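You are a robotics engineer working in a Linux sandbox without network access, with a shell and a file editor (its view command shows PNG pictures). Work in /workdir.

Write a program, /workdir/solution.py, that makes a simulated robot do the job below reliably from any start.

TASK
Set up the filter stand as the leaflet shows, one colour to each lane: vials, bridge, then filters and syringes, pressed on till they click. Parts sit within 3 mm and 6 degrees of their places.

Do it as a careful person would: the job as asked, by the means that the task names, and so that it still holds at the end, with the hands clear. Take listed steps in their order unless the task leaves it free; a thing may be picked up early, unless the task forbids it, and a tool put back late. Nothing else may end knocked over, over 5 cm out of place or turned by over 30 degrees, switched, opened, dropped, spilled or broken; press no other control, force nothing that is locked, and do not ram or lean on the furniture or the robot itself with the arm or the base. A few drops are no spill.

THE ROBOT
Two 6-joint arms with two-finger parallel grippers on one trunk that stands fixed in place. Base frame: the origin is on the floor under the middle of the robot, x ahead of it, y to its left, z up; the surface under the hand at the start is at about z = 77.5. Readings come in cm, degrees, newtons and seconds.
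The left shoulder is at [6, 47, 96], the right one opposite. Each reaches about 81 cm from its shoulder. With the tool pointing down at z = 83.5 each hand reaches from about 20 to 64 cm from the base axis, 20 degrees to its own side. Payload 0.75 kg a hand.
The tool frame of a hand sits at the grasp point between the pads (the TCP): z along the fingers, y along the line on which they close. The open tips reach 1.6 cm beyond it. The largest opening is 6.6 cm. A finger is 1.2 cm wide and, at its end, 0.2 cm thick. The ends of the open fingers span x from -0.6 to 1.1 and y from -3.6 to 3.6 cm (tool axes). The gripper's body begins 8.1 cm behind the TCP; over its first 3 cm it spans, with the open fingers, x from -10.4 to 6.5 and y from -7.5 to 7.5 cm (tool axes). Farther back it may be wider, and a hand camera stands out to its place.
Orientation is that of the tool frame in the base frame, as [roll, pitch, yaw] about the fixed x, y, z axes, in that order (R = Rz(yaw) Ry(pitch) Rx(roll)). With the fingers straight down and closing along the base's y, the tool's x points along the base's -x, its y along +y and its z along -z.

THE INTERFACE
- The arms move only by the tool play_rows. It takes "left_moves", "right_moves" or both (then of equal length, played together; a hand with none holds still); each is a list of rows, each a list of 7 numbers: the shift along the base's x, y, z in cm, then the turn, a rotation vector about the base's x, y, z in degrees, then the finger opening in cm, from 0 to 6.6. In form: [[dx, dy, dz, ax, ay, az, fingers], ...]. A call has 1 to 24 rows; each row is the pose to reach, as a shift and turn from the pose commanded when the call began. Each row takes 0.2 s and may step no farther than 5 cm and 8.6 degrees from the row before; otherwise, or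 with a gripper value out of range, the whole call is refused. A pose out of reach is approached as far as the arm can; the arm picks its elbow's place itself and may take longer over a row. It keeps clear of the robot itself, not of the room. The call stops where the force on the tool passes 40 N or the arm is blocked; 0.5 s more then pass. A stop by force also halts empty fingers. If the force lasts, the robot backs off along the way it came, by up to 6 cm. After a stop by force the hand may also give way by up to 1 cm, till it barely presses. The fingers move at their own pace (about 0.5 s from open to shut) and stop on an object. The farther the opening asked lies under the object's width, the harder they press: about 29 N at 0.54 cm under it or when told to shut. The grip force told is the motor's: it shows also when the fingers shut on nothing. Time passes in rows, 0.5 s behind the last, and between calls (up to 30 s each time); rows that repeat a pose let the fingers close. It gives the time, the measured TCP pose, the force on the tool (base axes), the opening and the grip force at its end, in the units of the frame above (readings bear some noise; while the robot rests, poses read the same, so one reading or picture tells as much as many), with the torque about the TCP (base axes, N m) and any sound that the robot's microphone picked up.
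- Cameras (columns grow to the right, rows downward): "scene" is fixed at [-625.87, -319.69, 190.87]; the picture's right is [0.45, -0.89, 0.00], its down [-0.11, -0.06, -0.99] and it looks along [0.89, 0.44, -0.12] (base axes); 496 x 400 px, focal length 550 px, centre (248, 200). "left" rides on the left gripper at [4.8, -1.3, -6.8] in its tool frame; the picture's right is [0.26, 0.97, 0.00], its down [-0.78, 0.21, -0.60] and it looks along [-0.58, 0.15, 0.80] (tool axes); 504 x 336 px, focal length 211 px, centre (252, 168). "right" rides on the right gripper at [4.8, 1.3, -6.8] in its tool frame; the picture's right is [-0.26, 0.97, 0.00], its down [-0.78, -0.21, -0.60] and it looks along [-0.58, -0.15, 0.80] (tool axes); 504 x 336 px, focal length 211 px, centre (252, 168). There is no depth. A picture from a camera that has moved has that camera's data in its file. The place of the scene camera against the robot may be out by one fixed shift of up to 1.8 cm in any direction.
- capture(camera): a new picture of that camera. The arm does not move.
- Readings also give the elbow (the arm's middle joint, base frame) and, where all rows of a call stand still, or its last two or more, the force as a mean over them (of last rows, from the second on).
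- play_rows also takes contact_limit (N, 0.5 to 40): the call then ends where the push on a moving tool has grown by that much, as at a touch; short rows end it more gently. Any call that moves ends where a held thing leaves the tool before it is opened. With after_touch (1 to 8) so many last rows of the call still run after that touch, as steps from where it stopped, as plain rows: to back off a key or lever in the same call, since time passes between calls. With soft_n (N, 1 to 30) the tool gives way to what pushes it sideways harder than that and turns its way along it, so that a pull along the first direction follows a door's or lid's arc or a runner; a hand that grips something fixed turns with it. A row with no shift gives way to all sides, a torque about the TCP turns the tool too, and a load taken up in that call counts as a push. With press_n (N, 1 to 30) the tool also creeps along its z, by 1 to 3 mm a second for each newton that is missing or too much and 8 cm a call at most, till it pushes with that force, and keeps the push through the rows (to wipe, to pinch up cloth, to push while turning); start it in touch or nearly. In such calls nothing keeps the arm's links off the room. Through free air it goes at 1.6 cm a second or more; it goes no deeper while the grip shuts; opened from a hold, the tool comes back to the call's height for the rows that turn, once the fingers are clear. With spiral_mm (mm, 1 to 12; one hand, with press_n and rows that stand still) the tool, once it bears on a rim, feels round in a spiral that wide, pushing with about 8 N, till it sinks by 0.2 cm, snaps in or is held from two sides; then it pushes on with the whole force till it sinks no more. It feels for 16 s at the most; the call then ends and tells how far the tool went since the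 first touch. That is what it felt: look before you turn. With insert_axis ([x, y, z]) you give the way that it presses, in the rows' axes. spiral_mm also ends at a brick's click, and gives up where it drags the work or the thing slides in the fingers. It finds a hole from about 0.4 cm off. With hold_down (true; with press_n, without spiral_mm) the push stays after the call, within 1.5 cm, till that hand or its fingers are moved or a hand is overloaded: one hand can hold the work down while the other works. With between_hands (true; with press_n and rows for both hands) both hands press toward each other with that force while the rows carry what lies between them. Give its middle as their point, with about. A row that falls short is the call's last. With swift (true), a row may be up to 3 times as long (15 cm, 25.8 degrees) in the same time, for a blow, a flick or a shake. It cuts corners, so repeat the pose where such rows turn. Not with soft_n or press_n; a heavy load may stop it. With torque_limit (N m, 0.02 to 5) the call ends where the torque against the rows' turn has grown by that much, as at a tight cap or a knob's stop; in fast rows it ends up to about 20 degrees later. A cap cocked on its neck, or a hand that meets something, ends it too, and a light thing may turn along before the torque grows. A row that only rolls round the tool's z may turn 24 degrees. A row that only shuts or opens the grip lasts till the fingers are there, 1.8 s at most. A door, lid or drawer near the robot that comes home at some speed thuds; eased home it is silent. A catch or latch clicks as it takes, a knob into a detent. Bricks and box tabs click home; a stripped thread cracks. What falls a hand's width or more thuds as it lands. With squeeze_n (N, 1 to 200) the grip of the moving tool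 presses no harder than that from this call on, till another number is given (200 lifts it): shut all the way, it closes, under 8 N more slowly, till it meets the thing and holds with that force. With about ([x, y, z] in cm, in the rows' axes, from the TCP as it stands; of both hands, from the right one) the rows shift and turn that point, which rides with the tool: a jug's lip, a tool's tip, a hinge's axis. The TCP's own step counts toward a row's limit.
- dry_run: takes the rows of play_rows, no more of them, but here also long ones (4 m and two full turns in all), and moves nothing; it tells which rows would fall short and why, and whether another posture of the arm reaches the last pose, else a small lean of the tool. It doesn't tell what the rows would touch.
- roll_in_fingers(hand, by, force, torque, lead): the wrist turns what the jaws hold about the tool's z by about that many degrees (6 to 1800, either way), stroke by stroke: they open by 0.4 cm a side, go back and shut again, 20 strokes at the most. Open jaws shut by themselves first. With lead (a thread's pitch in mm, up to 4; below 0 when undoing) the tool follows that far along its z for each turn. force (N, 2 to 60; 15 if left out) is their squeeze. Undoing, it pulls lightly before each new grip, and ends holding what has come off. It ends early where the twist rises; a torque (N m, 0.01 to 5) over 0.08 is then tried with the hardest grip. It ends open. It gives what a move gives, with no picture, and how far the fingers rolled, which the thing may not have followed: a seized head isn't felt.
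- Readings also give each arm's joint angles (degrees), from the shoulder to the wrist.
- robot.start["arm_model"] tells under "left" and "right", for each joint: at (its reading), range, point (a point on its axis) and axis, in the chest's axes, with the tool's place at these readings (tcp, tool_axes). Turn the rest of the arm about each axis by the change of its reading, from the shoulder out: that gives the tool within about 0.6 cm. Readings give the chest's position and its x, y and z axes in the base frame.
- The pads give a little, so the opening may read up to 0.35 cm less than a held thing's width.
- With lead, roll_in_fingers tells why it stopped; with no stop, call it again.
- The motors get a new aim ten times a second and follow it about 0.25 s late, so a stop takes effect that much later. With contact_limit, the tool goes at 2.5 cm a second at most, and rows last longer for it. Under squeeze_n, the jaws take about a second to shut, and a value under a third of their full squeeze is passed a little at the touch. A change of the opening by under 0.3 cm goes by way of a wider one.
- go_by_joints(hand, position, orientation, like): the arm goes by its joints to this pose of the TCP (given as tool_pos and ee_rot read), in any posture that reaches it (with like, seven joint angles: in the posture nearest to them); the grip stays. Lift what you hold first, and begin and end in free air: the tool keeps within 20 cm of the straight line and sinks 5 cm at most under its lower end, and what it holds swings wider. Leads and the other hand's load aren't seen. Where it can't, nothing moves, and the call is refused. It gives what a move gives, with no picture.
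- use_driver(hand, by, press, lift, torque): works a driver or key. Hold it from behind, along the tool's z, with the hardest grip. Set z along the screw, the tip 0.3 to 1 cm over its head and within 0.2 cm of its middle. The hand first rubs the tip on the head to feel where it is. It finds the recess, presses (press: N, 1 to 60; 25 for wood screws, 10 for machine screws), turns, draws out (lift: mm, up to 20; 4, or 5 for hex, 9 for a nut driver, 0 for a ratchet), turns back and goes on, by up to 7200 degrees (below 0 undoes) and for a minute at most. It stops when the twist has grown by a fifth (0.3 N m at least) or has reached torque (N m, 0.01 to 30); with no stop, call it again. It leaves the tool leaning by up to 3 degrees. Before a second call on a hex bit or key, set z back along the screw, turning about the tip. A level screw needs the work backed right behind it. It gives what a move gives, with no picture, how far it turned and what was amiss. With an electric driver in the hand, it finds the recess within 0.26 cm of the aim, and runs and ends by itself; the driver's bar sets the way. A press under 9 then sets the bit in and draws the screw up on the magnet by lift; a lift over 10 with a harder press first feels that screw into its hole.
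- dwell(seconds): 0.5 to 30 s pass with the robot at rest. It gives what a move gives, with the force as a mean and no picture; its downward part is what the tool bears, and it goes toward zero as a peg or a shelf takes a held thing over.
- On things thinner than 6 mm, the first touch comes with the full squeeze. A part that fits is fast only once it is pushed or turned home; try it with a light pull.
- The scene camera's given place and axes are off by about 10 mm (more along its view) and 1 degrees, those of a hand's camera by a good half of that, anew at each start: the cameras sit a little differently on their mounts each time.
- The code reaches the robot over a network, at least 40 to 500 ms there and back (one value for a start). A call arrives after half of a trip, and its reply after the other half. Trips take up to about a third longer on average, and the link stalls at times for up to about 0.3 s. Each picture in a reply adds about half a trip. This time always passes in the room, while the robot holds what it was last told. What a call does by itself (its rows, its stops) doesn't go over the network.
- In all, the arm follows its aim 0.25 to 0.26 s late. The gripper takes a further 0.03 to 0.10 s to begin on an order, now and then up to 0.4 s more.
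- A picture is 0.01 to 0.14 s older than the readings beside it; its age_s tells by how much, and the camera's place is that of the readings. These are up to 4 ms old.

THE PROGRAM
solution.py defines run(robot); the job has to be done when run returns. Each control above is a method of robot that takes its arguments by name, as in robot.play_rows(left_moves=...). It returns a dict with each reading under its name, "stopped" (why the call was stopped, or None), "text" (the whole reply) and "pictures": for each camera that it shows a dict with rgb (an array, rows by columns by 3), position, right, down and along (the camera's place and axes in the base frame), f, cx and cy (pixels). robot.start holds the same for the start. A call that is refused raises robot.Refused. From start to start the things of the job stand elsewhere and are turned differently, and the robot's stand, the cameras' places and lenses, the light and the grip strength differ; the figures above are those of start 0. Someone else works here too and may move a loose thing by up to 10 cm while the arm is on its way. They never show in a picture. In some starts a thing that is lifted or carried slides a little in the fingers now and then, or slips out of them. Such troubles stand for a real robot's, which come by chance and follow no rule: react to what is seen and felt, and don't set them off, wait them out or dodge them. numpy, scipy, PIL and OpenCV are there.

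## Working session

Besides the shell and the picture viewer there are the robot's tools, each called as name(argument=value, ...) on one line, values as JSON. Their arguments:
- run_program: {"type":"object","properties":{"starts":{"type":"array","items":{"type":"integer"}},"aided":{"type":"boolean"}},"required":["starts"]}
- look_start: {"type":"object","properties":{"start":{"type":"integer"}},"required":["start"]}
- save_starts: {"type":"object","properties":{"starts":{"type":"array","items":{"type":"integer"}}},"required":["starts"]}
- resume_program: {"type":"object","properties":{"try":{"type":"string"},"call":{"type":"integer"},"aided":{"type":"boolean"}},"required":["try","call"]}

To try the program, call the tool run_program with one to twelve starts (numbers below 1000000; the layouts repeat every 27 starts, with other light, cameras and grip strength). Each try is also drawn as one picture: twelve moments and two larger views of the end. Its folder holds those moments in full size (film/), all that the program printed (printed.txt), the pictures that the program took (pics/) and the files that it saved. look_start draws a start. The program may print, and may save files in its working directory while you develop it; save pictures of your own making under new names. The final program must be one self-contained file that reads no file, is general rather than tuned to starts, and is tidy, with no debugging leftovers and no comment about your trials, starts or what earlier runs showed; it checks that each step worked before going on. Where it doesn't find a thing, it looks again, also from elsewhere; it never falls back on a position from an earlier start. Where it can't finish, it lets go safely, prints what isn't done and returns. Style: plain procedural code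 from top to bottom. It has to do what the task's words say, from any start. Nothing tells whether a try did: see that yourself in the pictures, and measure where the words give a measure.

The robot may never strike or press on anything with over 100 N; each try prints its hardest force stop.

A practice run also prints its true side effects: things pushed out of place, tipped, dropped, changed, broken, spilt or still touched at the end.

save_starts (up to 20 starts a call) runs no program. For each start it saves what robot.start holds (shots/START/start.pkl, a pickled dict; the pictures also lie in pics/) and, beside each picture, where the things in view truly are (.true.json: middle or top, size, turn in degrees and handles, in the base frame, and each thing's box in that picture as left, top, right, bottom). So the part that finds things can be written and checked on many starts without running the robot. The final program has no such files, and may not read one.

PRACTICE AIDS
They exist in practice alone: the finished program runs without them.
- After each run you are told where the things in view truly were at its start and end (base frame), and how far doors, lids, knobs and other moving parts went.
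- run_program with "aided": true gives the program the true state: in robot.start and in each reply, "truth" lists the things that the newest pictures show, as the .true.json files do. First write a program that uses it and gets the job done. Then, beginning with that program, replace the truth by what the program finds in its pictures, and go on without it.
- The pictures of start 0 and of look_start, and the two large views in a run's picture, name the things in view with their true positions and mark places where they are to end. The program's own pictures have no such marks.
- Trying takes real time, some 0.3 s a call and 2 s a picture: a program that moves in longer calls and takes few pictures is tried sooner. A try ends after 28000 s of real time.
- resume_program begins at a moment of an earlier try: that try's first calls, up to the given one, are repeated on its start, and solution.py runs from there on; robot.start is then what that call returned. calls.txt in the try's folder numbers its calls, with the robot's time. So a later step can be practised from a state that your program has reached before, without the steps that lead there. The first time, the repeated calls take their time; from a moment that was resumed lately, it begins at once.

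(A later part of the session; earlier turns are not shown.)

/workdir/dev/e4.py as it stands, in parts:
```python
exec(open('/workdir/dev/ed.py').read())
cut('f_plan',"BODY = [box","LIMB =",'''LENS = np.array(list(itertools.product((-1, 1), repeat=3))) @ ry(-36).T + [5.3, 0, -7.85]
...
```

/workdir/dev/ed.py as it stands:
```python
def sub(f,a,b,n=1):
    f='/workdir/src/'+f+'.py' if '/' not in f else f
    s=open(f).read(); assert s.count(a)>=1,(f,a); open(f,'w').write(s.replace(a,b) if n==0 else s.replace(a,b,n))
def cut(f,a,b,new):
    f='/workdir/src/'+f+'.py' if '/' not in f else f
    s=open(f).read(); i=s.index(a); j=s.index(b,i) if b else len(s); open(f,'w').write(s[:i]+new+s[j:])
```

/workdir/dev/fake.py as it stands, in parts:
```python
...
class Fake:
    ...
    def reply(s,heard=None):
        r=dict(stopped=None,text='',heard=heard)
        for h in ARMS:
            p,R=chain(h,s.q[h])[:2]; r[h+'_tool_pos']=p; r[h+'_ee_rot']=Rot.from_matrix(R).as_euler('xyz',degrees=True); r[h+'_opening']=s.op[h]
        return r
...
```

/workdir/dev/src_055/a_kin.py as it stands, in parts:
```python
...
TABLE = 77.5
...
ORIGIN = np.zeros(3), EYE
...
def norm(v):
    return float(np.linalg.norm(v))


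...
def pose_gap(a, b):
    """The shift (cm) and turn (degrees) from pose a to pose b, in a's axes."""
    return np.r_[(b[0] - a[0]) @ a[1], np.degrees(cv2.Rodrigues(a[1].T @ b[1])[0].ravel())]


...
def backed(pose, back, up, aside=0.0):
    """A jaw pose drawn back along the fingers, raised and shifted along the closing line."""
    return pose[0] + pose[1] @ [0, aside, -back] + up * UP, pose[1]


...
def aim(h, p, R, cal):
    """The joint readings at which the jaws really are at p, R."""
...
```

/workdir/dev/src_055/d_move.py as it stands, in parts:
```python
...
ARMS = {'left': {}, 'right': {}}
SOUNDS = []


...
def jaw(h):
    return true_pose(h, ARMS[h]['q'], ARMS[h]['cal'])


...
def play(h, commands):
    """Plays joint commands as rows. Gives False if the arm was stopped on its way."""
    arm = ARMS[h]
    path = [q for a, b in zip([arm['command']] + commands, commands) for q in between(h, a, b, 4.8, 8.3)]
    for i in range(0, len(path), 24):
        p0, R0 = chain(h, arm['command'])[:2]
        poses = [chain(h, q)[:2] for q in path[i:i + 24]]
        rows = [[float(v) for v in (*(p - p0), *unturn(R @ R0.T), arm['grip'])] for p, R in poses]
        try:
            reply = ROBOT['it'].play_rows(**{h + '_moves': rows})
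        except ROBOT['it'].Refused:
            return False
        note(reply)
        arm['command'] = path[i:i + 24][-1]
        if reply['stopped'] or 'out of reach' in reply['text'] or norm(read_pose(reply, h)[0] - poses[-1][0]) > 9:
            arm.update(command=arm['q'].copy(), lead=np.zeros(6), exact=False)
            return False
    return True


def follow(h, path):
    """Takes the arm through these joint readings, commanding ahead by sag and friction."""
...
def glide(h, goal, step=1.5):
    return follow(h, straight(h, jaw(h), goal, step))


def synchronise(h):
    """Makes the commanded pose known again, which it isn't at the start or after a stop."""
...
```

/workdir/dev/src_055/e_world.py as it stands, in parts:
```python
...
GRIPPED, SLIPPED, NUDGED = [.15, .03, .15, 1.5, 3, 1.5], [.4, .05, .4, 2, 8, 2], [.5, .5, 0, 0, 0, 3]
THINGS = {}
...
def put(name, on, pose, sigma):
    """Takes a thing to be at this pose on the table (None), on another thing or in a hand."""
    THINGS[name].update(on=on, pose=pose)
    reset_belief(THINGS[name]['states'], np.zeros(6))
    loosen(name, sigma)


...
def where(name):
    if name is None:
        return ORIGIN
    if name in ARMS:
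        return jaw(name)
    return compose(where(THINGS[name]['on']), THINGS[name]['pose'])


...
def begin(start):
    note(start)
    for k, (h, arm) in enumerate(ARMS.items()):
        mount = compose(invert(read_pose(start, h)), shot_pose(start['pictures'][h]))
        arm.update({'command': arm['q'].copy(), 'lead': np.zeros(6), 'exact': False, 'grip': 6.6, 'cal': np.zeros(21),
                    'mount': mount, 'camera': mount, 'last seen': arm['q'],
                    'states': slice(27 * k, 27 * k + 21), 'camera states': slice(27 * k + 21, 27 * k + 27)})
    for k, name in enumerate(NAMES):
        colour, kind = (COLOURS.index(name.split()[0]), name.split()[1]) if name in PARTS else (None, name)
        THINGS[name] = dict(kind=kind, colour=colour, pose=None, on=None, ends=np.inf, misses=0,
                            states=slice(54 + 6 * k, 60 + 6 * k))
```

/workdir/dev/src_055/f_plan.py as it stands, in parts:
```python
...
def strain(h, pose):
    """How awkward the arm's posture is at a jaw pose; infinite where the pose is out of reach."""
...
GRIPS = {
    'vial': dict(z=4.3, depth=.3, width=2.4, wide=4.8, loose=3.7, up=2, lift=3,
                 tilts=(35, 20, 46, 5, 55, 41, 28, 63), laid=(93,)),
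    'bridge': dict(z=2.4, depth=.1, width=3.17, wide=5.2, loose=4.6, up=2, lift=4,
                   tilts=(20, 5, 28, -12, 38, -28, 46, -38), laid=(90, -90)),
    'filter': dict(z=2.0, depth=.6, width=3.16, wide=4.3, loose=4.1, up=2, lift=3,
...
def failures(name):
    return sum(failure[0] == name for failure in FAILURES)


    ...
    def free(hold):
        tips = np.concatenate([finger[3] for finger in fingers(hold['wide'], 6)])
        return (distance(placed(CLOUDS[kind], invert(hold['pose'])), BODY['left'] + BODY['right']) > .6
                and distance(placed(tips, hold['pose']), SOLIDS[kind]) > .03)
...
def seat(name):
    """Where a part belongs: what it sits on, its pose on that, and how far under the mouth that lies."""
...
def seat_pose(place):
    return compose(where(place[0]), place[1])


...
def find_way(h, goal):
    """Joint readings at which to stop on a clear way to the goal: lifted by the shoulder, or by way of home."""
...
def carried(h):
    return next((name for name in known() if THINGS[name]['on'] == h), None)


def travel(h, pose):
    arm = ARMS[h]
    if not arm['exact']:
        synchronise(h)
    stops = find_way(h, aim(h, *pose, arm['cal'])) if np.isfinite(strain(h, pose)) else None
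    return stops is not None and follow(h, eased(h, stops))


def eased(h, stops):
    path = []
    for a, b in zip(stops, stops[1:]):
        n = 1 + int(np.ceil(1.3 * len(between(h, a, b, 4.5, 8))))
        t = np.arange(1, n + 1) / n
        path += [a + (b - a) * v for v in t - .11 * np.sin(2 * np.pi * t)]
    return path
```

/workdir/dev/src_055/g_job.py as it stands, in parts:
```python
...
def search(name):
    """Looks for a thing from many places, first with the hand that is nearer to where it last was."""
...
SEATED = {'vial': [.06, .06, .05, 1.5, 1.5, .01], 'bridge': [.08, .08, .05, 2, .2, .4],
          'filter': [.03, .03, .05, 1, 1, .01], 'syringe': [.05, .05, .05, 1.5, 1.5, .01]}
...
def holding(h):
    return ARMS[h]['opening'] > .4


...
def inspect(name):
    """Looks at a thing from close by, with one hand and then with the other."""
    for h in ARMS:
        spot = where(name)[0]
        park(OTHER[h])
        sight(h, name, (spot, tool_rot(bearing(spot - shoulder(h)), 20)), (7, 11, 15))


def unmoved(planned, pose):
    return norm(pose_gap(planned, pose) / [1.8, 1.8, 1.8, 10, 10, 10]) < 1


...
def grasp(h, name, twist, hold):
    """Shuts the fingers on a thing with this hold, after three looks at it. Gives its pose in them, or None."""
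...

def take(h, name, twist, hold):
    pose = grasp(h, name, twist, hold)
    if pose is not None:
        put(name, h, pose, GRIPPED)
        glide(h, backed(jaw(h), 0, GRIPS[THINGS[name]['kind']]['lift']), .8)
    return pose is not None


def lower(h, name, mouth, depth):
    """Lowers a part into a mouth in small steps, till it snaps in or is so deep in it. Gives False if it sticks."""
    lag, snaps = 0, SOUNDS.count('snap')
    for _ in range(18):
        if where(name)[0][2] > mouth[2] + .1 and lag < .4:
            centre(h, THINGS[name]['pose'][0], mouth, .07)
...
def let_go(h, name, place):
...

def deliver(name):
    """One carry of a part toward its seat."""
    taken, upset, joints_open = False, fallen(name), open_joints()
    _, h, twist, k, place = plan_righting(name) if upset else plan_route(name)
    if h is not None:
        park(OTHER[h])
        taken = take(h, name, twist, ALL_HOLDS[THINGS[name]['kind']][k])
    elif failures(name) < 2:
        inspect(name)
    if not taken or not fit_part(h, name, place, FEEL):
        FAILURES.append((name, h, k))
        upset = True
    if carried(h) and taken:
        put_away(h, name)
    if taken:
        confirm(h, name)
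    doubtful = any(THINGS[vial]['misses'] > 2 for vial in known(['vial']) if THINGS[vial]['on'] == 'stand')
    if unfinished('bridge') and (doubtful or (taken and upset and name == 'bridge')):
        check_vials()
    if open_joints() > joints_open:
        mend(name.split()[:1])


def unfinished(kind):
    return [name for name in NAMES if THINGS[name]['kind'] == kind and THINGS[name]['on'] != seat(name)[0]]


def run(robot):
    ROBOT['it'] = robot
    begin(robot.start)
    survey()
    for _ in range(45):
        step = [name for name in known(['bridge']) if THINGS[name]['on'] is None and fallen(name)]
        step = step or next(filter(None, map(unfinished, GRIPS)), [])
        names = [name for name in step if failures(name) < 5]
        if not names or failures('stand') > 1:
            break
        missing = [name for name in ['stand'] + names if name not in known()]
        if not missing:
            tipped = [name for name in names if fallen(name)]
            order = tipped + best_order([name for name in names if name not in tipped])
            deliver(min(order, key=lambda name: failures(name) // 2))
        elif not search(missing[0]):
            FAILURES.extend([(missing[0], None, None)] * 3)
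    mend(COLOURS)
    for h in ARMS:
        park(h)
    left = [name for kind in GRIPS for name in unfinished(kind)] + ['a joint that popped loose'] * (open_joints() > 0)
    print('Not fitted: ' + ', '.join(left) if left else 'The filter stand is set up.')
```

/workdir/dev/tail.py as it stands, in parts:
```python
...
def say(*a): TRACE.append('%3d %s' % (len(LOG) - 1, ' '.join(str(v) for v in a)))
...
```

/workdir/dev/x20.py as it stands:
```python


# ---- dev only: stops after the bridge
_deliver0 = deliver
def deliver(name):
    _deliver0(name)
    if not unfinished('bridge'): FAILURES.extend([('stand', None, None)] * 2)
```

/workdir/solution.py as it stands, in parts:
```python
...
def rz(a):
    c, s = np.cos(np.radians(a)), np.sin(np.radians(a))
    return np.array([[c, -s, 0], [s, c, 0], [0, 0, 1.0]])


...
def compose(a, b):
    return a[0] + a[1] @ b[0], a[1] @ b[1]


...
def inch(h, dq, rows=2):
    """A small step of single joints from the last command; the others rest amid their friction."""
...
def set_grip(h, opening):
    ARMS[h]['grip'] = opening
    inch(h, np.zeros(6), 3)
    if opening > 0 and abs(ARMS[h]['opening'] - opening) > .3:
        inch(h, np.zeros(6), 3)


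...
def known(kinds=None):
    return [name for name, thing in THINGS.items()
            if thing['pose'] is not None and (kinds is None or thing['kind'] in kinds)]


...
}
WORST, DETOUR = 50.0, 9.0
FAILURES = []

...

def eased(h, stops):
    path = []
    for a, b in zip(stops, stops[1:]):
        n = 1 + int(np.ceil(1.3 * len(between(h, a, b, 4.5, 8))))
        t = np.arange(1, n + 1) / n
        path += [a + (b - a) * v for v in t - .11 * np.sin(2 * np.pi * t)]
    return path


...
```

```bash
cd /workdir && cat dev/ed.py && cat > dev/e1.py <<'E'
exec(open('/workdir/dev/ed.py').read())
sub('g_job','''def take(h, name, twist, hold):
    pose = grasp(h, name, twist, hold)
    if pose is not None:
        put(name, h, pose, GRIPPED)
        glide(h, backed(jaw(h), 0, GRIPS[THINGS[name]['kind']]['lift']), .8)
    return pose is not None
''','''def take(h, name, twist, hold):
    """Grips a part and lifts it free. One that is caught on something is set back and let go."""
    pose = grasp(h, name, twist, hold)
    if pose is None:
        return False
    start, lift = jaw(h), GRIPS[THINGS[name]['kind']]['lift'] + 2.5 * (where(name)[0][2] > TABLE + 1.6)
    put(name, h, pose, GRIPPED)
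    glide(h, backed(start, 0, lift), .8)
    if holding(h) and jaw(h)[0][2] - start[0][2] < lift - 2:
        glide(h, start, .8)
        let_go(h, name, (None, ORIGIN, 0.0))
    return carried(h) == name
''')
sub('g_job','''def deliver(name):
    """One carry of a part toward its seat."""
''','''def fell_home():
    """Looks whether the bridge, having slipped out over the stand, has slid all the way down both posts."""
    if unmoved(seat_pose(seat('bridge')), where('bridge')):
        inspect('bridge')
        if norm(pose_gap(seat_pose(seat('bridge')), where('bridge')) / [.4, .4, .3, 4, 1, 2]) < 1:
            put('bridge', *seat('bridge')[:2], SEATED['bridge'])
    return not unfinished('bridge')


def deliver(name):
    """One carry of a part toward its seat."""
    if name == 'bridge' and not unfinished('vial') and fell_home():
        return
''')
sub('g_job',"if not names or failures('stand') > 1:","if not names or failures('stand') > 1 or len(BUMPS) > 5:")
sub('d_move','''SOUNDS = []
''','''SOUNDS, BUMPS = [], []
''')
sub('d_move','''        arm['command'] = path[i:i + 24][-1]
''','''        arm['command'] = path[i:i + 24][-1]
        if re.search('force|blocked', reply['stopped'] or ''):
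            BUMPS.append(h)
            arm['bumps'] += 1
''')
sub('e_world',''''mount': mount, 'camera': mount, 'last seen': arm['q'],''',''''mount': mount, 'camera': mount, 'last seen': arm['q'], 'bumps': 0,''')
sub('f_plan','''def travel(h, pose):
    arm = ARMS[h]
    if not arm['exact']:
        synchronise(h)
    stops = find_way(h, aim(h, *pose, arm['cal'])) if np.isfinite(strain(h, pose)) else None
    return stops is not None and follow(h, eased(h, stops))
''','''def travel(h, pose):
    """Takes the jaws to a pose by a clear way. After a bump they rise first; a load that catches again stays put."""
    arm = ARMS[h]
    if not arm['exact']:
        synchronise(h)
    if arm['bumps'] > 1 and carried(h):
        return False
    if arm['bumps'] and not glide(h, backed(jaw(h), 0, 4), .8):
        return False
    stops = find_way(h, aim(h, *pose, arm['cal'])) if np.isfinite(strain(h, pose)) else None
    arrived = stops is not None and follow(h, eased(h, stops))
    arm['bumps'] *= not arrived
    return arrived
''')
E
python3 dev/e1.py; cat dev/res.py
```

```text
def sub(f,a,b,n=1):
    f='/workdir/src/'+f+'.py' if '/' not in f else f
    s=open(f).read(); assert s.count(a)>=1,(f,a); open(f,'w').write(s.replace(a,b) if n==0 else s.replace(a,b,n))
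def cut(f,a,b,new):
    f='/workdir/src/'+f+'.py' if '/' not in f else f
    s=open(f).read(); i=s.index(a); j=s.index(b,i) if b else len(s); open(f,'w').write(s[:i]+new+s[j:])

import pickle
def resume(robot, tag, i):
    L = pickle.load(open('/workdir/runs/%s/log.pkl' % tag, 'rb'))
    ROBOT['it'] = robot; begin(L[0][2])
    j = max(j for j in range(i + 1) if 'belief' in L[j][2]); T, A, C = L[j][2]['belief'][:3]
    for n, (on, pose) in T.items(): THINGS[n].update(on=on, pose=pose)
    for h in A: ARMS[h].update(A[h])
    COV[:] = C
    if len(L[j][2]['belief']) > 3: BARE[:] = L[j][2]['belief'][3]
    for n, kw, r in L[j + 1:i + 1]:
        for h in ARMS:
            if h + '_moves' in kw:
                w = np.array(kw[h + '_moves'][-1]); p, R = chain(h, ARMS[h]['command'])[:2]
                ARMS[h].update(command=joints(h, p + w[:3], turn(w[3:6]) @ R), grip=w[6], lead=np.zeros(6))
    for h in ARMS:
        k = max(k for k in range(i + 1) if L[k][0] == 'capture' and L[k][1]['camera'] == h)
        ARMS[h]['picture'] = picture(h, L[k][2]['pictures'][h])
    note(robot.start if 'left_tool_pos' in robot.start else L[i - 1][2])
    say('resumed', tag, i, 'pos diff', [norm(read_pose(L[i][2], h)[0] - chain(h, ARMS[h]['q'])[0]) for h in ARMS if L[i][0] != 'capture'])
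```

```bash
cd /workdir && cat > dev/e2.py <<'E'
exec(open('/workdir/dev/ed.py').read())
sub('g_job',"or len(BUMPS) > 5:","or len(BUMPS) >= MOST_BUMPS:")
sub('d_move','''            BUMPS.append(h)
            arm['bumps'] += 1
''','''            BUMPS.append(h)
''')
sub('e_world',''' 'bumps': 0,''','')
sub('f_plan','''WORST, DETOUR = 50.0, 9.0
''','''WORST, DETOUR, MOST_BUMPS = 50.0, 9.0, 4
''')
cut('f_plan','def travel(h, pose):','def eased(','''def travel(h, pose):
    """Takes the jaws to a pose by a clear way. After a bump they rise; after several, no load is moved any more."""
    arm, bumps = ARMS[h], len(BUMPS)
    if not arm['exact']:
        synchronise(h)
    if np.isinf(strain(h, pose)) or (carried(h) and bumps >= MOST_BUMPS):
        return False
    stops = find_way(h, aim(h, *pose, arm['cal']))
    arrived = stops is not None and follow(h, eased(h, stops))
    if len(BUMPS) > bumps:
        synchronise(h)
        glide(h, backed(jaw(h), 0, 4), .8)
    return arrived


''')
E
python3 dev/e2.py
cat > dev/x21.py <<'E'

# ---- dev only: lets the bridge go over the stand
DROP = {}
_travel0 = travel
def travel(h, pose):
    if 'rng' not in DROP and 'stand' in known():
        DROP['rng'] = np.random.default_rng(int(abs(where('stand')[0][0]) * 1000) + SEED); DROP['left'] = 1
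    if carried(h) == 'bridge' and DROP['left']:
        end = compose(pose, THINGS['bridge']['pose'])
        gap = pose_gap(seat_pose(seat('bridge')), end)
        if norm(gap[:2]) < 1.5 and gap[2] < 5.8 and norm(gap[3:]) < 10:
            DROP['left'] -= 1; rng = DROP['rng']
            size = rng.choice([0, .3, .6, 1.2, 2.5])
            off = np.r_[rng.normal(size=2) * size, rng.uniform(-.8, 1.5)]
            _travel0(h, (pose[0] + off, rz(rng.normal() * 2 * size) @ pose[1]))
            say('DROP', size, pose_gap(seat_pose(seat('bridge')), where('bridge')))
            ARMS[h]['grip'] = ARMS[h]['opening'] + 1.0; inch(h, np.zeros(6), 4); set_grip(h, 0)
            ARMS[h].update(command=ARMS[h]['q'].copy(), lead=np.zeros(6), exact=False)
            return False
    return _travel0(h, pose)
E
(cat src/*.py; echo "SEED = 0"; cat dev/x21.py dev/x20.py dev/tail.py) > solution.py; python3 -c "import solution"
```

```text
(no output)
```

run_program(starts=[243,244,245,246,247,248,249,250,251,252,253,254], aided=true)

```text
start 243: the program ran to its end; ended at 509 s after 271 calls; force stops 0; side effects: none; picture: runs/056_start243/film.png
truly, at the start (base frame, cm): filter stand middle [59.4, 15.6, 82.5], turned 9.0 degrees; port bridge middle [27.5, 21.3, 79.3], turned 100.0 degrees; collecting vial middle [28.6, 42.9, 80.3], turned 114.0 degrees; collecting vial middle [36.0, 28.6, 80.3], turned -139.0 degrees; collecting vial middle [50.9, 30.3, 80.3], turned -89.0 degrees; collecting vial middle [31.6, 52.0, 80.3], turned -123.0 degrees; disc filter middle [32.7, -4.7, 79.9], turned -69.0 degrees; sample syringe middle [47.1, -16.1, 84.4], turned -112.0 degrees; disc filter middle [36.3, -14.4, 79.9], turned -69.0 degrees; sample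 syringe middle [49.1, -11.3, 84.4], turned -112.0 degrees; disc filter middle [30.9, 0.2, 79.9], turned -69.0 degrees; sample syringe middle [52.9, -1.6, 84.4], turned -112.0 degrees; disc filter middle [34.5, -9.5, 79.9], turned -69.0 degrees; sample syringe middle [51.0, -6.5, 84.4], turned -112.0 degrees; filter block middle [33.6, -7.1, 78.5], turned -69.0 degrees; syringe block middle [50.0, -8.9, 79.9], turned -112.0 degrees
truly, at the end (base frame, cm): filter stand middle [59.4, 15.6, 82.5], turned 9.0 degrees; port bridge middle [59.5, 15.6, 86.4], turned 9.0 degrees; collecting vial middle [52.0, 14.4, 81.0], turned -104.0 degrees; collecting vial middle [56.9, 15.1, 81.0], turned 50.0 degrees; collecting vial middle [61.8, 16.0, 81.0], turned 13.0 degrees; collecting vial middle [66.8, 16.8, 81.0], turned -37.0 degrees; sample syringe middle [47.1, -16.1, 84.4], turned -112.0 degrees; disc filter middle [36.3, -14.4, 79.9], turned -69.0 degrees; sample syringe middle [49.1, -11.3, 84.4], turned -112.0 degrees; sample syringe middle [52.9, -1.6, 84.4], turned -112.0 degrees; disc filter middle [34.5, -9.5, 79.9], turned -69.0 degrees; sample syringe middle [51.0, -6.5, 84.4], turned -112.0 degrees; monitor middle [49.4, -41.6, 95.5], turned -102.0 degrees; filter block middle [33.6, -7.1, 78.5], turned -69.0 degrees; vial tray middle [44.0, 52.0, 78.1], turned -90.0 degrees
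Not fitted: red filter, yellow filter, green filter, blue filter, red syringe, yellow syringe, green syringe, blue syringe
calls 272 cpu 110 heard []

start 244: the program ran to its end; ended at 386 s after 219 calls; force stops 0; side effects: none; picture: runs/056_start244/film.png
truly, at the start (base frame, cm): filter stand middle [52.9, -1.4, 82.5], turned -89.0 degrees; port bridge middle [40.9, -3.4, 79.3], turned 91.0 degrees; collecting vial middle [65.3, -8.8, 80.3], turned 138.0 degrees; collecting vial middle [37.9, 39.5, 80.3], turned 170.0 degrees; collecting vial middle [63.8, 10.1, 80.3], turned -159.0 degrees; collecting vial middle [34.5, 2.4, 80.3], turned 142.0 degrees; disc filter middle [42.2, -28.1, 79.9], turned -109.0 degrees; sample syringe middle [53.7, -37.3, 84.4], turned -117.0 degrees; disc filter middle [38.9, -37.9, 79.9], turned -109.0 degrees; sample syringe middle [56.1, -32.6, 84.4], turned -117.0 degrees; disc filter middle [43.8, -23.2, 79.9], turned -109.0 degrees; sample syringe middle [60.8, -23.4, 84.4], turned -117.0 degrees; disc filter middle [40.5, -33.0, 79.9], turned -109.0 degrees; sample syringe middle [58.5, -28.0, 84.4], turned -117.0 degrees; filter block middle [41.4, -30.6, 78.5], turned -109.0 degrees; syringe block middle [57.3, -30.3, 79.9], turned -117.0 degrees
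truly, at the end (base frame, cm): filter stand middle [52.9, -1.4, 82.5], turned -89.0 degrees; port bridge middle [52.9, -1.4, 86.4], turned -89.0 degrees; collecting vial middle [52.8, 6.1, 81.0], turned 150.0 degrees; collecting vial middle [52.9, 1.1, 81.0], turned 6.0 degrees; collecting vial middle [52.9, -3.8, 81.0], turned -123.0 degrees; collecting vial middle [53.2, -8.9, 81.0], turned 177.0 degrees; disc filter middle [42.2, -28.1, 79.9], turned -109.0 degrees; sample syringe middle [53.7, -37.3, 84.4], turned -117.0 degrees; disc filter middle [38.9, -37.9, 79.9], turned -109.0 degrees; sample syringe middle [56.1, -32.6, 84.4], turned -117.0 degrees; disc filter middle [43.8, -23.2, 79.9], turned -109.0 degrees; sample syringe middle [60.8, -23.4, 84.4], turned -117.0 degrees; disc filter middle [40.5, -33.0, 79.9], turned -109.0 degrees; sample syringe middle [58.5, -28.0, 84.4], turned -117.0 degrees; filter block middle [41.4, -30.6, 78.5], turned -109.0 degrees; vial tray middle [49.0, 27.0, 78.1], turned -90.0 degrees
Not fitted: red filter, yellow filter, green filter, blue filter, red syringe, yellow syringe, green syringe, blue syringe
calls 220 cpu 40 heard []

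start 245: the program ran to its end; ended at 351 s after 190 calls; force stops 0; side effects: none; picture: runs/056_start245/film.png
truly, at the start (base frame, cm): filter stand middle [57.7, 2.1, 82.5], turned -68.0 degrees; port bridge middle [34.5, 16.3, 79.3], turned 90.0 degrees; collecting vial middle [45.2, 12.2, 80.3], turned 6.0 degrees; collecting vial middle [46.9, 40.3, 80.3], turned -107.0 degrees; collecting vial middle [65.5, 31.7, 80.3], turned 91.0 degrees; collecting vial middle [64.9, 19.7, 80.3], turned 113.0 degrees; disc filter middle [41.0, -26.7, 79.9], turned -108.0 degrees; sample syringe middle [59.4, -36.5, 84.4], turned -73.0 degrees; disc filter middle [37.7, -36.5, 79.9], turned -108.0 degrees; sample syringe middle [57.9, -31.5, 84.4], turned -73.0 degrees; disc filter middle [42.6, -21.7, 79.9], turned -108.0 degrees; sample syringe middle [54.9, -21.6, 84.4], turned -73.0 degrees; disc filter middle [39.4, -31.6, 79.9], turned -108.0 degrees; sample syringe middle [56.4, -26.5, 84.4], turned -73.0 degrees; filter block middle [40.2, -29.1, 78.5], turned -108.0 degrees; vial tray middle [49.0, 27.0, 78.1], turned -90.0 degrees
truly, at the end (base frame, cm): filter stand middle [57.7, 2.1, 82.5], turned -68.0 degrees; port bridge middle [51.7, -1.2, 79.3], turned -68.0 degrees; collecting vial middle [54.9, 9.0, 81.0], turned -22.0 degrees; collecting vial middle [56.8, 4.4, 81.0], turned 93.0 degrees; collecting vial middle [58.7, -0.2, 81.0], turned 19.0 degrees; collecting vial middle [60.5, -4.8, 81.0], turned 150.0 degrees; disc filter middle [41.0, -26.7, 79.9], turned -108.0 degrees; disc filter middle [37.7, -36.5, 79.9], turned -108.0 degrees; sample syringe middle [57.9, -31.5, 84.4], turned -73.0 degrees; disc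 filter middle [42.6, -21.7, 79.9], turned -108.0 degrees; sample syringe middle [54.9, -21.6, 84.4], turned -73.0 degrees; disc filter middle [39.4, -31.6, 79.9], turned -108.0 degrees; sample syringe middle [56.4, -26.5, 84.4], turned -73.0 degrees; filter block middle [40.2, -29.1, 78.5], turned -108.0 degrees; vial tray middle [49.0, 27.0, 78.1], turned -90.0 degrees
Not fitted: bridge, red filter, yellow filter, green filter, blue filter, red syringe, yellow syringe, green syringe, blue syringe
calls 191 cpu 40 heard ['thud']

start 246: the program ran to its end; ended at 349 s after 202 calls; force stops 0; side effects: none; picture: runs/056_start246/film.png
truly, at the start (base frame, cm): filter stand middle [45.8, 24.5, 82.5], turned -111.0 degrees; port bridge middle [29.1, 36.9, 79.3], turned 105.0 degrees; collecting vial middle [45.0, 63.1, 80.3], turned -80.0 degrees; collecting vial middle [60.3, 33.6, 80.3], turned -176.0 degrees; collecting vial middle [45.7, 43.4, 80.3], turned 140.0 degrees; collecting vial middle [63.3, 17.3, 80.3], turned 72.0 degrees; disc filter middle [34.2, -1.8, 79.9], turned -63.0 degrees; sample syringe middle [50.3, -12.1, 84.4], turned -108.0 degrees; disc filter middle [38.9, -11.0, 79.9], turned -63.0 degrees; sample syringe middle [51.9, -7.2, 84.4], turned -108.0 degrees; disc filter middle [31.9, 2.9, 79.9], turned -63.0 degrees; sample syringe middle [55.1, 2.7, 84.4], turned -108.0 degrees; disc filter middle [36.6, -6.4, 79.9], turned -63.0 degrees; sample syringe middle [53.5, -2.2, 84.4], turned -108.0 degrees; filter block middle [35.4, -4.1, 78.5], turned -63.0 degrees; syringe block middle [52.7, -4.7, 79.9], turned -108.0 degrees
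truly, at the end (base frame, cm): filter stand middle [45.8, 24.5, 82.5], turned -111.0 degrees; port bridge middle [45.8, 24.4, 86.4], turned -111.0 degrees; collecting vial middle [48.3, 31.4, 81.0], turned 118.0 degrees; collecting vial middle [46.6, 26.7, 81.0], turned -35.0 degrees; collecting vial middle [44.9, 22.1, 81.0], turned 112.0 degrees; collecting vial middle [43.2, 17.4, 81.0], turned -34.0 degrees; disc filter middle [34.2, -1.8, 79.9], turned -63.0 degrees; sample syringe middle [50.3, -12.1, 84.4], turned -108.0 degrees; disc filter middle [38.9, -11.0, 79.9], turned -63.0 degrees; sample syringe middle [51.9, -7.2, 84.4], turned -108.0 degrees; disc filter middle [31.9, 2.9, 79.9], turned -63.0 degrees; sample syringe middle [55.1, 2.7, 84.4], turned -108.0 degrees; disc filter middle [36.6, -6.4, 79.9], turned -63.0 degrees; sample syringe middle [53.5, -2.2, 84.4], turned -108.0 degrees; monitor middle [49.4, -41.6, 95.5], turned -102.0 degrees; filter block middle [35.4, -4.1, 78.5], turned -63.0 degrees
Not fitted: red filter, yellow filter, green filter, blue filter, red syringe, yellow syringe, green syringe, blue syringe
calls 203 cpu 26 heard []

start 247: the program ran to its end; ended at 496 s after 275 calls; force stops 0; side effects: none; picture: runs/056_start247/film.png
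truly, at the start (base frame, cm): filter stand middle [51.0, 7.9, 82.5], turned 101.0 degrees; port bridge middle [37.7, -0.4, 79.3], turned 92.0 degrees; collecting vial middle [62.5, 33.8, 80.3], turned 161.0 degrees; collecting vial middle [35.6, 19.5, 80.3], turned 23.0 degrees; collecting vial middle [66.5, 20.9, 80.3], turned -91.0 degrees; collecting vial middle [69.6, 35.4, 80.3], turned -106.0 degrees; disc filter middle [45.5, -23.6, 79.9], turned -79.0 degrees; sample syringe middle [64.2, -36.2, 84.4], turned -72.0 degrees; disc filter middle [47.4, -33.8, 79.9], turned -79.0 degrees; sample syringe middle [62.6, -31.2, 84.4], turned -72.0 degrees; disc filter middle [44.5, -18.5, 79.9], turned -79.0 degrees; sample syringe middle [59.4, -21.4, 84.4], turned -72.0 degrees; disc filter middle [46.5, -28.7, 79.9], turned -79.0 degrees; sample syringe middle [61.0, -26.3, 84.4], turned -72.0 degrees; filter block middle [46.0, -26.1, 78.5], turned -79.0 degrees; vial tray middle [54.0, 32.0, 78.1], turned -90.0 degrees
truly, at the end (base frame, cm): filter stand middle [51.0, 7.9, 82.5], turned 101.0 degrees; port bridge middle [50.9, 7.9, 86.4], turned 101.0 degrees; collecting vial middle [52.4, 0.5, 81.0], turned 43.0 degrees; collecting vial middle [51.5, 5.4, 81.0], turned -123.0 degrees; collecting vial middle [50.5, 10.3, 81.0], turned -41.0 degrees; collecting vial middle [49.6, 15.2, 81.0], turned -38.0 degrees; disc filter middle [45.5, -23.6, 79.9], turned -79.0 degrees; sample syringe middle [64.2, -36.2, 84.4], turned -72.0 degrees; disc filter middle [47.4, -33.8, 79.9], turned -79.0 degrees; sample syringe middle [62.6, -31.2, 84.4], turned -72.0 degrees; disc filter middle [44.5, -18.5, 79.9], turned -79.0 degrees; sample syringe middle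 [59.4, -21.4, 84.4], turned -72.0 degrees; disc filter middle [46.5, -28.7, 79.9], turned -79.0 degrees; sample syringe middle [61.0, -26.3, 84.4], turned -72.0 degrees; filter block middle [46.0, -26.1, 78.5], turned -79.0 degrees; vial tray middle [54.0, 32.0, 78.1], turned -90.0 degrees
Not fitted: red filter, yellow filter, green filter, blue filter, red syringe, yellow syringe, green syringe, blue syringe
calls 276 cpu 82 heard []

start 248: the program ran to its end; ended at 301 s after 188 calls; force stops 0; side effects: none; picture: runs/056_start248/film.png
truly, at the start (base frame, cm): filter stand middle [45.5, -2.0, 82.5], turned -97.0 degrees; port bridge middle [32.3, -7.4, 79.3], turned -90.0 degrees; collecting vial middle [56.7, 24.0, 80.3], turned -174.0 degrees; collecting vial middle [34.7, 14.3, 80.3], turned -115.0 degrees; disc filter middle [37.8, -32.5, 79.9], turned -127.0 degrees; disc filter middle [31.6, -40.9, 79.9], turned -127.0 degrees; sample syringe middle [53.0, -40.7, 84.4], turned -97.0 degrees; disc filter middle [40.9, -28.4, 79.9], turned -127.0 degrees; sample syringe middle [54.3, -30.4, 84.4], turned -97.0 degrees; disc filter middle [34.7, -36.7, 79.9], turned -127.0 degrees; sample syringe middle [53.6, -35.5, 84.4], turned -97.0 degrees; filter block middle [36.2, -34.6, 78.5], turned -127.0 degrees; vial tray middle [44.0, 22.0, 78.1], turned -90.0 degrees; syringe block middle [53.3, -38.1, 79.9], turned -97.0 degrees; filter leaflet middle [76.2, 5.6, 90.8], turned -83.0 degrees; monitor middle [49.4, -71.6, 95.5], turned -102.0 degrees
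truly, at the end (base frame, cm): filter stand middle [45.5, -2.0, 82.5], turned -97.0 degrees; port bridge middle [26.3, -11.9, 79.3], turned -94.0 degrees; collecting vial middle [46.3, 5.4, 81.0], turned -140.0 degrees; collecting vial middle [45.8, 0.4, 81.0], turned -3.0 degrees; collecting vial middle [45.2, -4.6, 81.0], turned 69.0 degrees; collecting vial middle [44.5, -9.5, 81.0], turned -103.0 degrees; disc filter middle [37.8, -32.5, 79.9], turned -127.0 degrees; sample syringe middle [52.3, -45.8, 84.4], turned -97.0 degrees; disc filter middle [31.6, -40.9, 79.9], turned -127.0 degrees; sample syringe middle [53.0, -40.7, 84.4], turned -97.0 degrees; disc filter middle [40.9, -28.4, 79.9], turned -127.0 degrees; sample syringe middle [54.3, -30.4, 84.4], turned -97.0 degrees; disc filter middle [34.7, -36.7, 79.9], turned -127.0 degrees; sample syringe middle [53.6, -35.5, 84.4], turned -97.0 degrees; filter block middle [36.2, -34.6, 78.5], turned -127.0 degrees; syringe block middle [53.3, -38.1, 79.9], turned -97.0 degrees
Not fitted: bridge, red filter, yellow filter, green filter, blue filter, red syringe, yellow syringe, green syringe, blue syringe
calls 189 cpu 20 heard []

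start 249: the program ran to its end; ended at 467 s after 262 calls; force stops 0; side effects: none; picture: runs/056_start249/film.png
truly, at the start (base frame, cm): filter stand middle [58.2, 19.0, 82.5], turned -111.0 degrees; port bridge middle [43.0, 16.8, 79.3], turned -94.0 degrees; collecting vial middle [60.8, 53.3, 80.7], turned -40.0 degrees; collecting vial middle [33.0, 16.4, 80.3], turned -30.0 degrees; collecting vial middle [30.5, 46.9, 80.3], turned 57.0 degrees; collecting vial middle [41.8, 45.9, 80.3], turned 58.0 degrees; disc filter middle [36.2, -7.2, 79.9], turned -71.0 degrees; sample syringe middle [60.0, -19.5, 84.4], turned -62.0 degrees; disc filter middle [39.6, -17.0, 79.9], turned -71.0 degrees; sample syringe middle [57.6, -14.9, 84.4], turned -62.0 degrees; disc filter middle [34.6, -2.3, 79.9], turned -71.0 degrees; sample syringe middle [52.6, -5.7, 84.4], turned -62.0 degrees; disc filter middle [37.9, -12.1, 79.9], turned -71.0 degrees; sample syringe middle [55.1, -10.3, 84.4], turned -62.0 degrees; filter block middle [37.1, -9.6, 78.5], turned -71.0 degrees; syringe block middle [56.3, -12.6, 79.9], turned -62.0 degrees
truly, at the end (base frame, cm): filter stand middle [58.2, 19.0, 82.5], turned -111.0 degrees; port bridge middle [58.2, 19.0, 86.4], turned -111.0 degrees; collecting vial middle [60.8, 26.0, 81.0], turned -12.0 degrees; collecting vial middle [59.1, 21.3, 81.0], turned -99.0 degrees; collecting vial middle [57.3, 16.6, 81.0], turned -131.0 degrees; collecting vial middle [55.5, 11.9, 81.0], turned -138.0 degrees; disc filter middle [36.2, -7.2, 79.9], turned -71.0 degrees; sample syringe middle [60.0, -19.5, 84.4], turned -62.0 degrees; disc filter middle [39.6, -17.0, 79.9], turned -71.0 degrees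; sample syringe middle [57.6, -14.9, 84.4], turned -62.0 degrees; disc filter middle [34.6, -2.3, 79.9], turned -71.0 degrees; sample syringe middle [52.6, -5.7, 84.4], turned -62.0 degrees; disc filter middle [37.9, -12.1, 79.9], turned -71.0 degrees; sample syringe middle [55.1, -10.3, 84.4], turned -62.0 degrees; monitor middle [54.4, -46.6, 95.5], turned -102.0 degrees; filter block middle [37.1, -9.6, 78.5], turned -71.0 degrees
Not fitted: red filter, yellow filter, green filter, blue filter, red syringe, yellow syringe, green syringe, blue syringe
calls 263 cpu 75 heard []

start 250: the program ran to its end; ended at 536 s after 287 calls; force stops 0; side effects: none; picture: runs/056_start250/film.png
truly, at the start (base frame, cm): filter stand middle [55.0, 3.0, 82.5], turned 128.0 degrees; port bridge middle [39.7, -0.5, 79.3], turned -90.0 degrees; collecting vial middle [57.9, 30.6, 80.7], turned -50.0 degrees; collecting vial middle [32.6, 13.0, 80.3], turned -165.0 degrees; collecting vial middle [31.7, 21.6, 80.3], turned -139.0 degrees; collecting vial middle [40.1, 32.7, 80.3], turned 46.0 degrees; disc filter middle [39.3, -27.7, 79.9], turned -72.0 degrees; sample syringe middle [71.7, -35.6, 84.4], turned -64.0 degrees; disc filter middle [42.5, -37.6, 79.9], turned -72.0 degrees; sample syringe middle [69.4, -30.9, 84.4], turned -64.0 degrees; disc filter middle [37.7, -22.8, 79.9], turned -72.0 degrees; sample syringe middle [65.0, -21.5, 84.4], turned -64.0 degrees; disc filter middle [40.9, -32.7, 79.9], turned -72.0 degrees; sample syringe middle [67.2, -26.2, 84.4], turned -64.0 degrees; filter block middle [40.1, -30.2, 78.5], turned -72.0 degrees; vial tray middle [54.3, 27.6, 78.1], turned -109.0 degrees
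truly, at the end (base frame, cm): filter stand middle [55.0, 3.0, 82.5], turned 128.0 degrees; port bridge middle [55.0, 3.0, 86.4], turned 128.0 degrees; collecting vial middle [59.6, -2.9, 81.0], turned 2.0 degrees; collecting vial middle [56.5, 1.0, 81.0], turned -33.0 degrees; collecting vial middle [53.5, 5.0, 81.0], turned -6.0 degrees; collecting vial middle [50.4, 9.0, 81.0], turned 137.0 degrees; disc filter middle [39.3, -27.7, 79.9], turned -72.0 degrees; sample syringe middle [71.7, -35.6, 84.4], turned -64.0 degrees; disc filter middle [42.5, -37.6, 79.9], turned -72.0 degrees; sample syringe middle [69.4, -30.9, 84.4], turned -64.0 degrees; disc filter middle [37.7, -22.8, 79.9], turned -72.0 degrees; sample syringe middle [65.0, -21.5, 84.4], turned -64.0 degrees; disc filter middle [40.9, -32.7, 79.9], turned -72.0 degrees; sample syringe middle [67.2, -26.2, 84.4], turned -64.0 degrees; filter block middle [40.1, -30.2, 78.5], turned -72.0 degrees
Not fitted: red filter, yellow filter, green filter, blue filter, red syringe, yellow syringe, green syringe, blue syringe
calls 288 cpu 69 heard []

start 251: the program ran to its end; ended at 778 s after 405 calls; force stops 0; side effects: none; picture: runs/056_start251/film.png
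truly, at the start (base frame, cm): filter stand middle [50.7, -8.7, 82.5], turned -94.0 degrees; port bridge middle [28.9, -12.5, 79.3], turned 108.0 degrees; collecting vial middle [34.1, 11.0, 80.3], turned -168.0 degrees; collecting vial middle [27.1, 6.1, 80.3], turned 54.0 degrees; collecting vial middle [44.7, 13.3, 80.7], turned 164.0 degrees; collecting vial middle [59.7, 10.2, 80.3], turned 177.0 degrees; disc filter middle [42.5, -38.5, 79.9], turned -101.0 degrees; sample syringe middle [61.3, -47.6, 84.4], turned -74.0 degrees; disc filter middle [40.4, -48.7, 79.9], turned -101.0 degrees; sample syringe middle [59.8, -42.6, 84.4], turned -74.0 degrees; disc filter middle [43.5, -33.4, 79.9], turned -101.0 degrees; sample syringe middle [56.9, -32.6, 84.4], turned -74.0 degrees; disc filter middle [41.4, -43.6, 79.9], turned -101.0 degrees; sample syringe middle [58.4, -37.6, 84.4], turned -74.0 degrees; vial tray middle [44.0, 17.0, 78.1], turned -90.0 degrees; filter block middle [41.9, -41.1, 78.5], turned -101.0 degrees
truly, at the end (base frame, cm): filter stand middle [50.7, -8.7, 82.5], turned -94.0 degrees; port bridge middle [50.6, -8.8, 86.4], turned -94.0 degrees; collecting vial middle [51.3, -1.3, 81.0], turned 172.0 degrees; collecting vial middle [50.9, -6.3, 81.0], turned 35.0 degrees; collecting vial middle [50.4, -11.2, 81.0], turned 130.0 degrees; collecting vial middle [50.1, -16.3, 81.0], turned 150.0 degrees; disc filter middle [42.5, -38.5, 79.9], turned -101.0 degrees; disc filter middle [40.4, -48.7, 79.9], turned -101.0 degrees; disc filter middle [43.5, -33.4, 79.9], turned -101.0 degrees; disc filter middle [41.4, -43.6, 79.9], turned -101.0 degrees; filter block middle [41.9, -41.1, 78.5], turned -101.0 degrees; vial tray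 middle [44.0, 17.0, 78.1], turned -90.0 degrees
Not fitted: red filter, yellow filter, green filter, blue filter, red syringe, yellow syringe, green syringe, blue syringe
calls 406 cpu 229 heard []

start 252: the program ran to its end; ended at 649 s after 333 calls; force stops 0; side effects: none; picture: runs/056_start252/film.png
truly, at the start (base frame, cm): filter stand middle [47.9, 23.0, 82.5], turned -91.0 degrees; port bridge middle [31.9, 20.1, 79.3], turned 75.0 degrees; collecting vial middle [67.7, 24.9, 80.3], turned 155.0 degrees; collecting vial middle [57.3, 34.5, 80.3], turned 7.0 degrees; collecting vial middle [32.5, 53.7, 80.3], turned -85.0 degrees; collecting vial middle [33.7, 63.5, 80.3], turned -50.0 degrees; disc filter middle [32.9, -4.1, 79.9], turned -105.0 degrees; sample syringe middle [48.5, -12.2, 84.4], turned -94.0 degrees; disc filter middle [30.2, -14.2, 79.9], turned -105.0 degrees; sample syringe middle [48.9, -7.0, 84.4], turned -94.0 degrees; disc filter middle [34.2, 0.9, 79.9], turned -105.0 degrees; sample syringe middle [49.7, 3.4, 84.4], turned -94.0 degrees; disc filter middle [31.6, -9.2, 79.9], turned -105.0 degrees; sample syringe middle [49.3, -1.8, 84.4], turned -94.0 degrees; filter block middle [32.2, -6.7, 78.5], turned -105.0 degrees; syringe block middle [49.1, -4.4, 79.9], turned -94.0 degrees
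truly, at the end (base frame, cm): filter stand middle [47.9, 23.0, 82.5], turned -91.0 degrees; port bridge middle [47.9, 23.0, 86.4], turned -91.0 degrees; collecting vial middle [48.1, 30.5, 81.0], turned -84.0 degrees; collecting vial middle [48.0, 25.5, 81.0], turned 70.0 degrees; collecting vial middle [47.8, 20.5, 81.0], turned 122.0 degrees; collecting vial middle [47.8, 15.5, 81.0], turned 85.0 degrees; disc filter middle [32.9, -4.1, 79.9], turned -105.0 degrees; sample syringe middle [48.5, -12.2, 84.4], turned -94.0 degrees; disc filter middle [30.2, -14.2, 79.9], turned -105.0 degrees; sample syringe middle [48.9, -7.0, 84.4], turned -94.0 degrees; disc filter middle [34.2, 0.9, 79.9], turned -105.0 degrees; sample syringe middle [49.7, 3.4, 84.4], turned -94.0 degrees; disc filter middle [31.6, -9.2, 79.9], turned -105.0 degrees; sample syringe middle [49.3, -1.8, 84.4], turned -94.0 degrees; monitor middle [49.4, -41.6, 95.5], turned -102.0 degrees; filter block middle [32.2, -6.7, 78.5], turned -105.0 degrees
Not fitted: red filter, yellow filter, green filter, blue filter, red syringe, yellow syringe, green syringe, blue syringe
calls 334 cpu 127 heard []

start 253: the program ran to its end; ended at 468 s after 231 calls; force stops 0; side effects: none; picture: runs/056_start253/film.png
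truly, at the start (base frame, cm): filter stand middle [45.9, 26.4, 82.5], turned -93.0 degrees; port bridge middle [32.2, 15.9, 79.3], turned 92.0 degrees; collecting vial middle [29.0, 54.8, 80.3], turned 176.0 degrees; collecting vial middle [58.3, 29.8, 80.3], turned -114.0 degrees; collecting vial middle [55.6, 44.9, 80.3], turned 108.0 degrees; collecting vial middle [49.2, 64.0, 80.3], turned 57.0 degrees; disc filter middle [41.8, -3.1, 79.9], turned -102.0 degrees; sample syringe middle [55.6, -16.1, 84.4], turned -79.0 degrees; disc filter middle [39.7, -13.3, 79.9], turned -102.0 degrees; disc filter middle [42.9, 2.0, 79.9], turned -102.0 degrees; disc filter middle [40.8, -8.2, 79.9], turned -102.0 degrees; monitor middle [49.4, -41.6, 95.5], turned -102.0 degrees; filter block middle [41.3, -5.7, 78.5], turned -102.0 degrees
truly, at the end (base frame, cm): filter stand middle [45.9, 26.4, 82.5], turned -93.0 degrees; port bridge middle [43.1, 28.4, 81.2], turned -92.0 degrees; collecting vial middle [46.0, 29.0, 81.0], turned 30.0 degrees; collecting vial middle [45.8, 23.9, 81.0], turned 46.0 degrees; collecting vial middle [45.7, 18.9, 81.1], turned 94.0 degrees; disc filter middle [41.8, -3.1, 79.9], turned -102.0 degrees; sample syringe middle [55.6, -16.1, 84.4], turned -79.0 degrees; disc filter middle [39.7, -13.3, 79.9], turned -102.0 degrees; sample syringe middle [54.6, -11.0, 84.4], turned -79.0 degrees; disc filter middle [42.9, 2.0, 79.9], turned -102.0 degrees; sample syringe middle [52.7, -0.8, 84.4], turned -79.0 degrees; disc filter middle [40.8, -8.2, 79.9], turned -102.0 degrees; sample syringe middle [53.7, -5.9, 84.4], turned -79.0 degrees; monitor middle [49.4, -41.6, 95.5], turned -102.0 degrees; vial tray middle [44.0, 52.0, 78.1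], turned -90.0 degrees; filter block middle [41.3, -5.7, 78.5], turned -102.0 degrees
Not fitted: blue vial, bridge, red filter, yellow filter, green filter, blue filter, red syringe, yellow syringe, green syringe, blue syringe
calls 232 cpu 133 heard ['thud']

start 254: the program ran to its end; ended at 410 s after 237 calls; force stops 0; side effects: none; picture: runs/056_start254/film.png
truly, at the start (base frame, cm): filter stand middle [55.3, -6.9, 82.5], turned -10.0 degrees; port bridge middle [31.9, -11.6, 79.3], turned 71.0 degrees; collecting vial middle [50.8, 7.7, 80.3], turned -132.0 degrees; collecting vial middle [61.2, 29.7, 80.3], turned -40.0 degrees; collecting vial middle [36.3, 18.7, 80.3], turned 20.0 degrees; collecting vial middle [45.2, 10.7, 80.3], turned -150.0 degrees; disc filter middle [46.0, -27.1, 79.9], turned -89.0 degrees; disc filter middle [46.1, -37.5, 79.9], turned -89.0 degrees; disc filter middle [45.9, -21.9, 79.9], turned -89.0 degrees; sample syringe middle [65.5, -23.5, 84.4], turned -110.0 degrees; monitor middle [54.4, -66.6, 95.5], turned -102.0 degrees; vial tray middle [49.0, 27.0, 78.1], turned -90.0 degrees
truly, at the end (base frame, cm): filter stand middle [55.3, -6.9, 82.5], turned -10.0 degrees; port bridge middle [55.3, -6.9, 86.4], turned -10.0 degrees; collecting vial middle [47.9, -5.6, 81.0], turned -35.0 degrees; collecting vial middle [52.8, -6.5, 81.0], turned -23.0 degrees; collecting vial middle [57.7, -7.4, 81.0], turned 18.0 degrees; collecting vial middle [62.6, -8.3, 81.0], turned 179.0 degrees; disc filter middle [46.0, -27.1, 79.9], turned -89.0 degrees; disc filter middle [46.1, -37.5, 79.9], turned -89.0 degrees; disc filter middle [45.9, -21.9, 79.9], turned -89.0 degrees; sample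 syringe middle [65.5, -23.5, 84.4], turned -110.0 degrees; filter block middle [46.0, -29.7, 78.5], turned -89.0 degrees; vial tray middle [49.0, 27.0, 78.1], turned -90.0 degrees
Not fitted: red filter, yellow filter, green filter, blue filter, red syringe, yellow syringe, green syringe, blue syringe
calls 238 cpu 83 heard []
```

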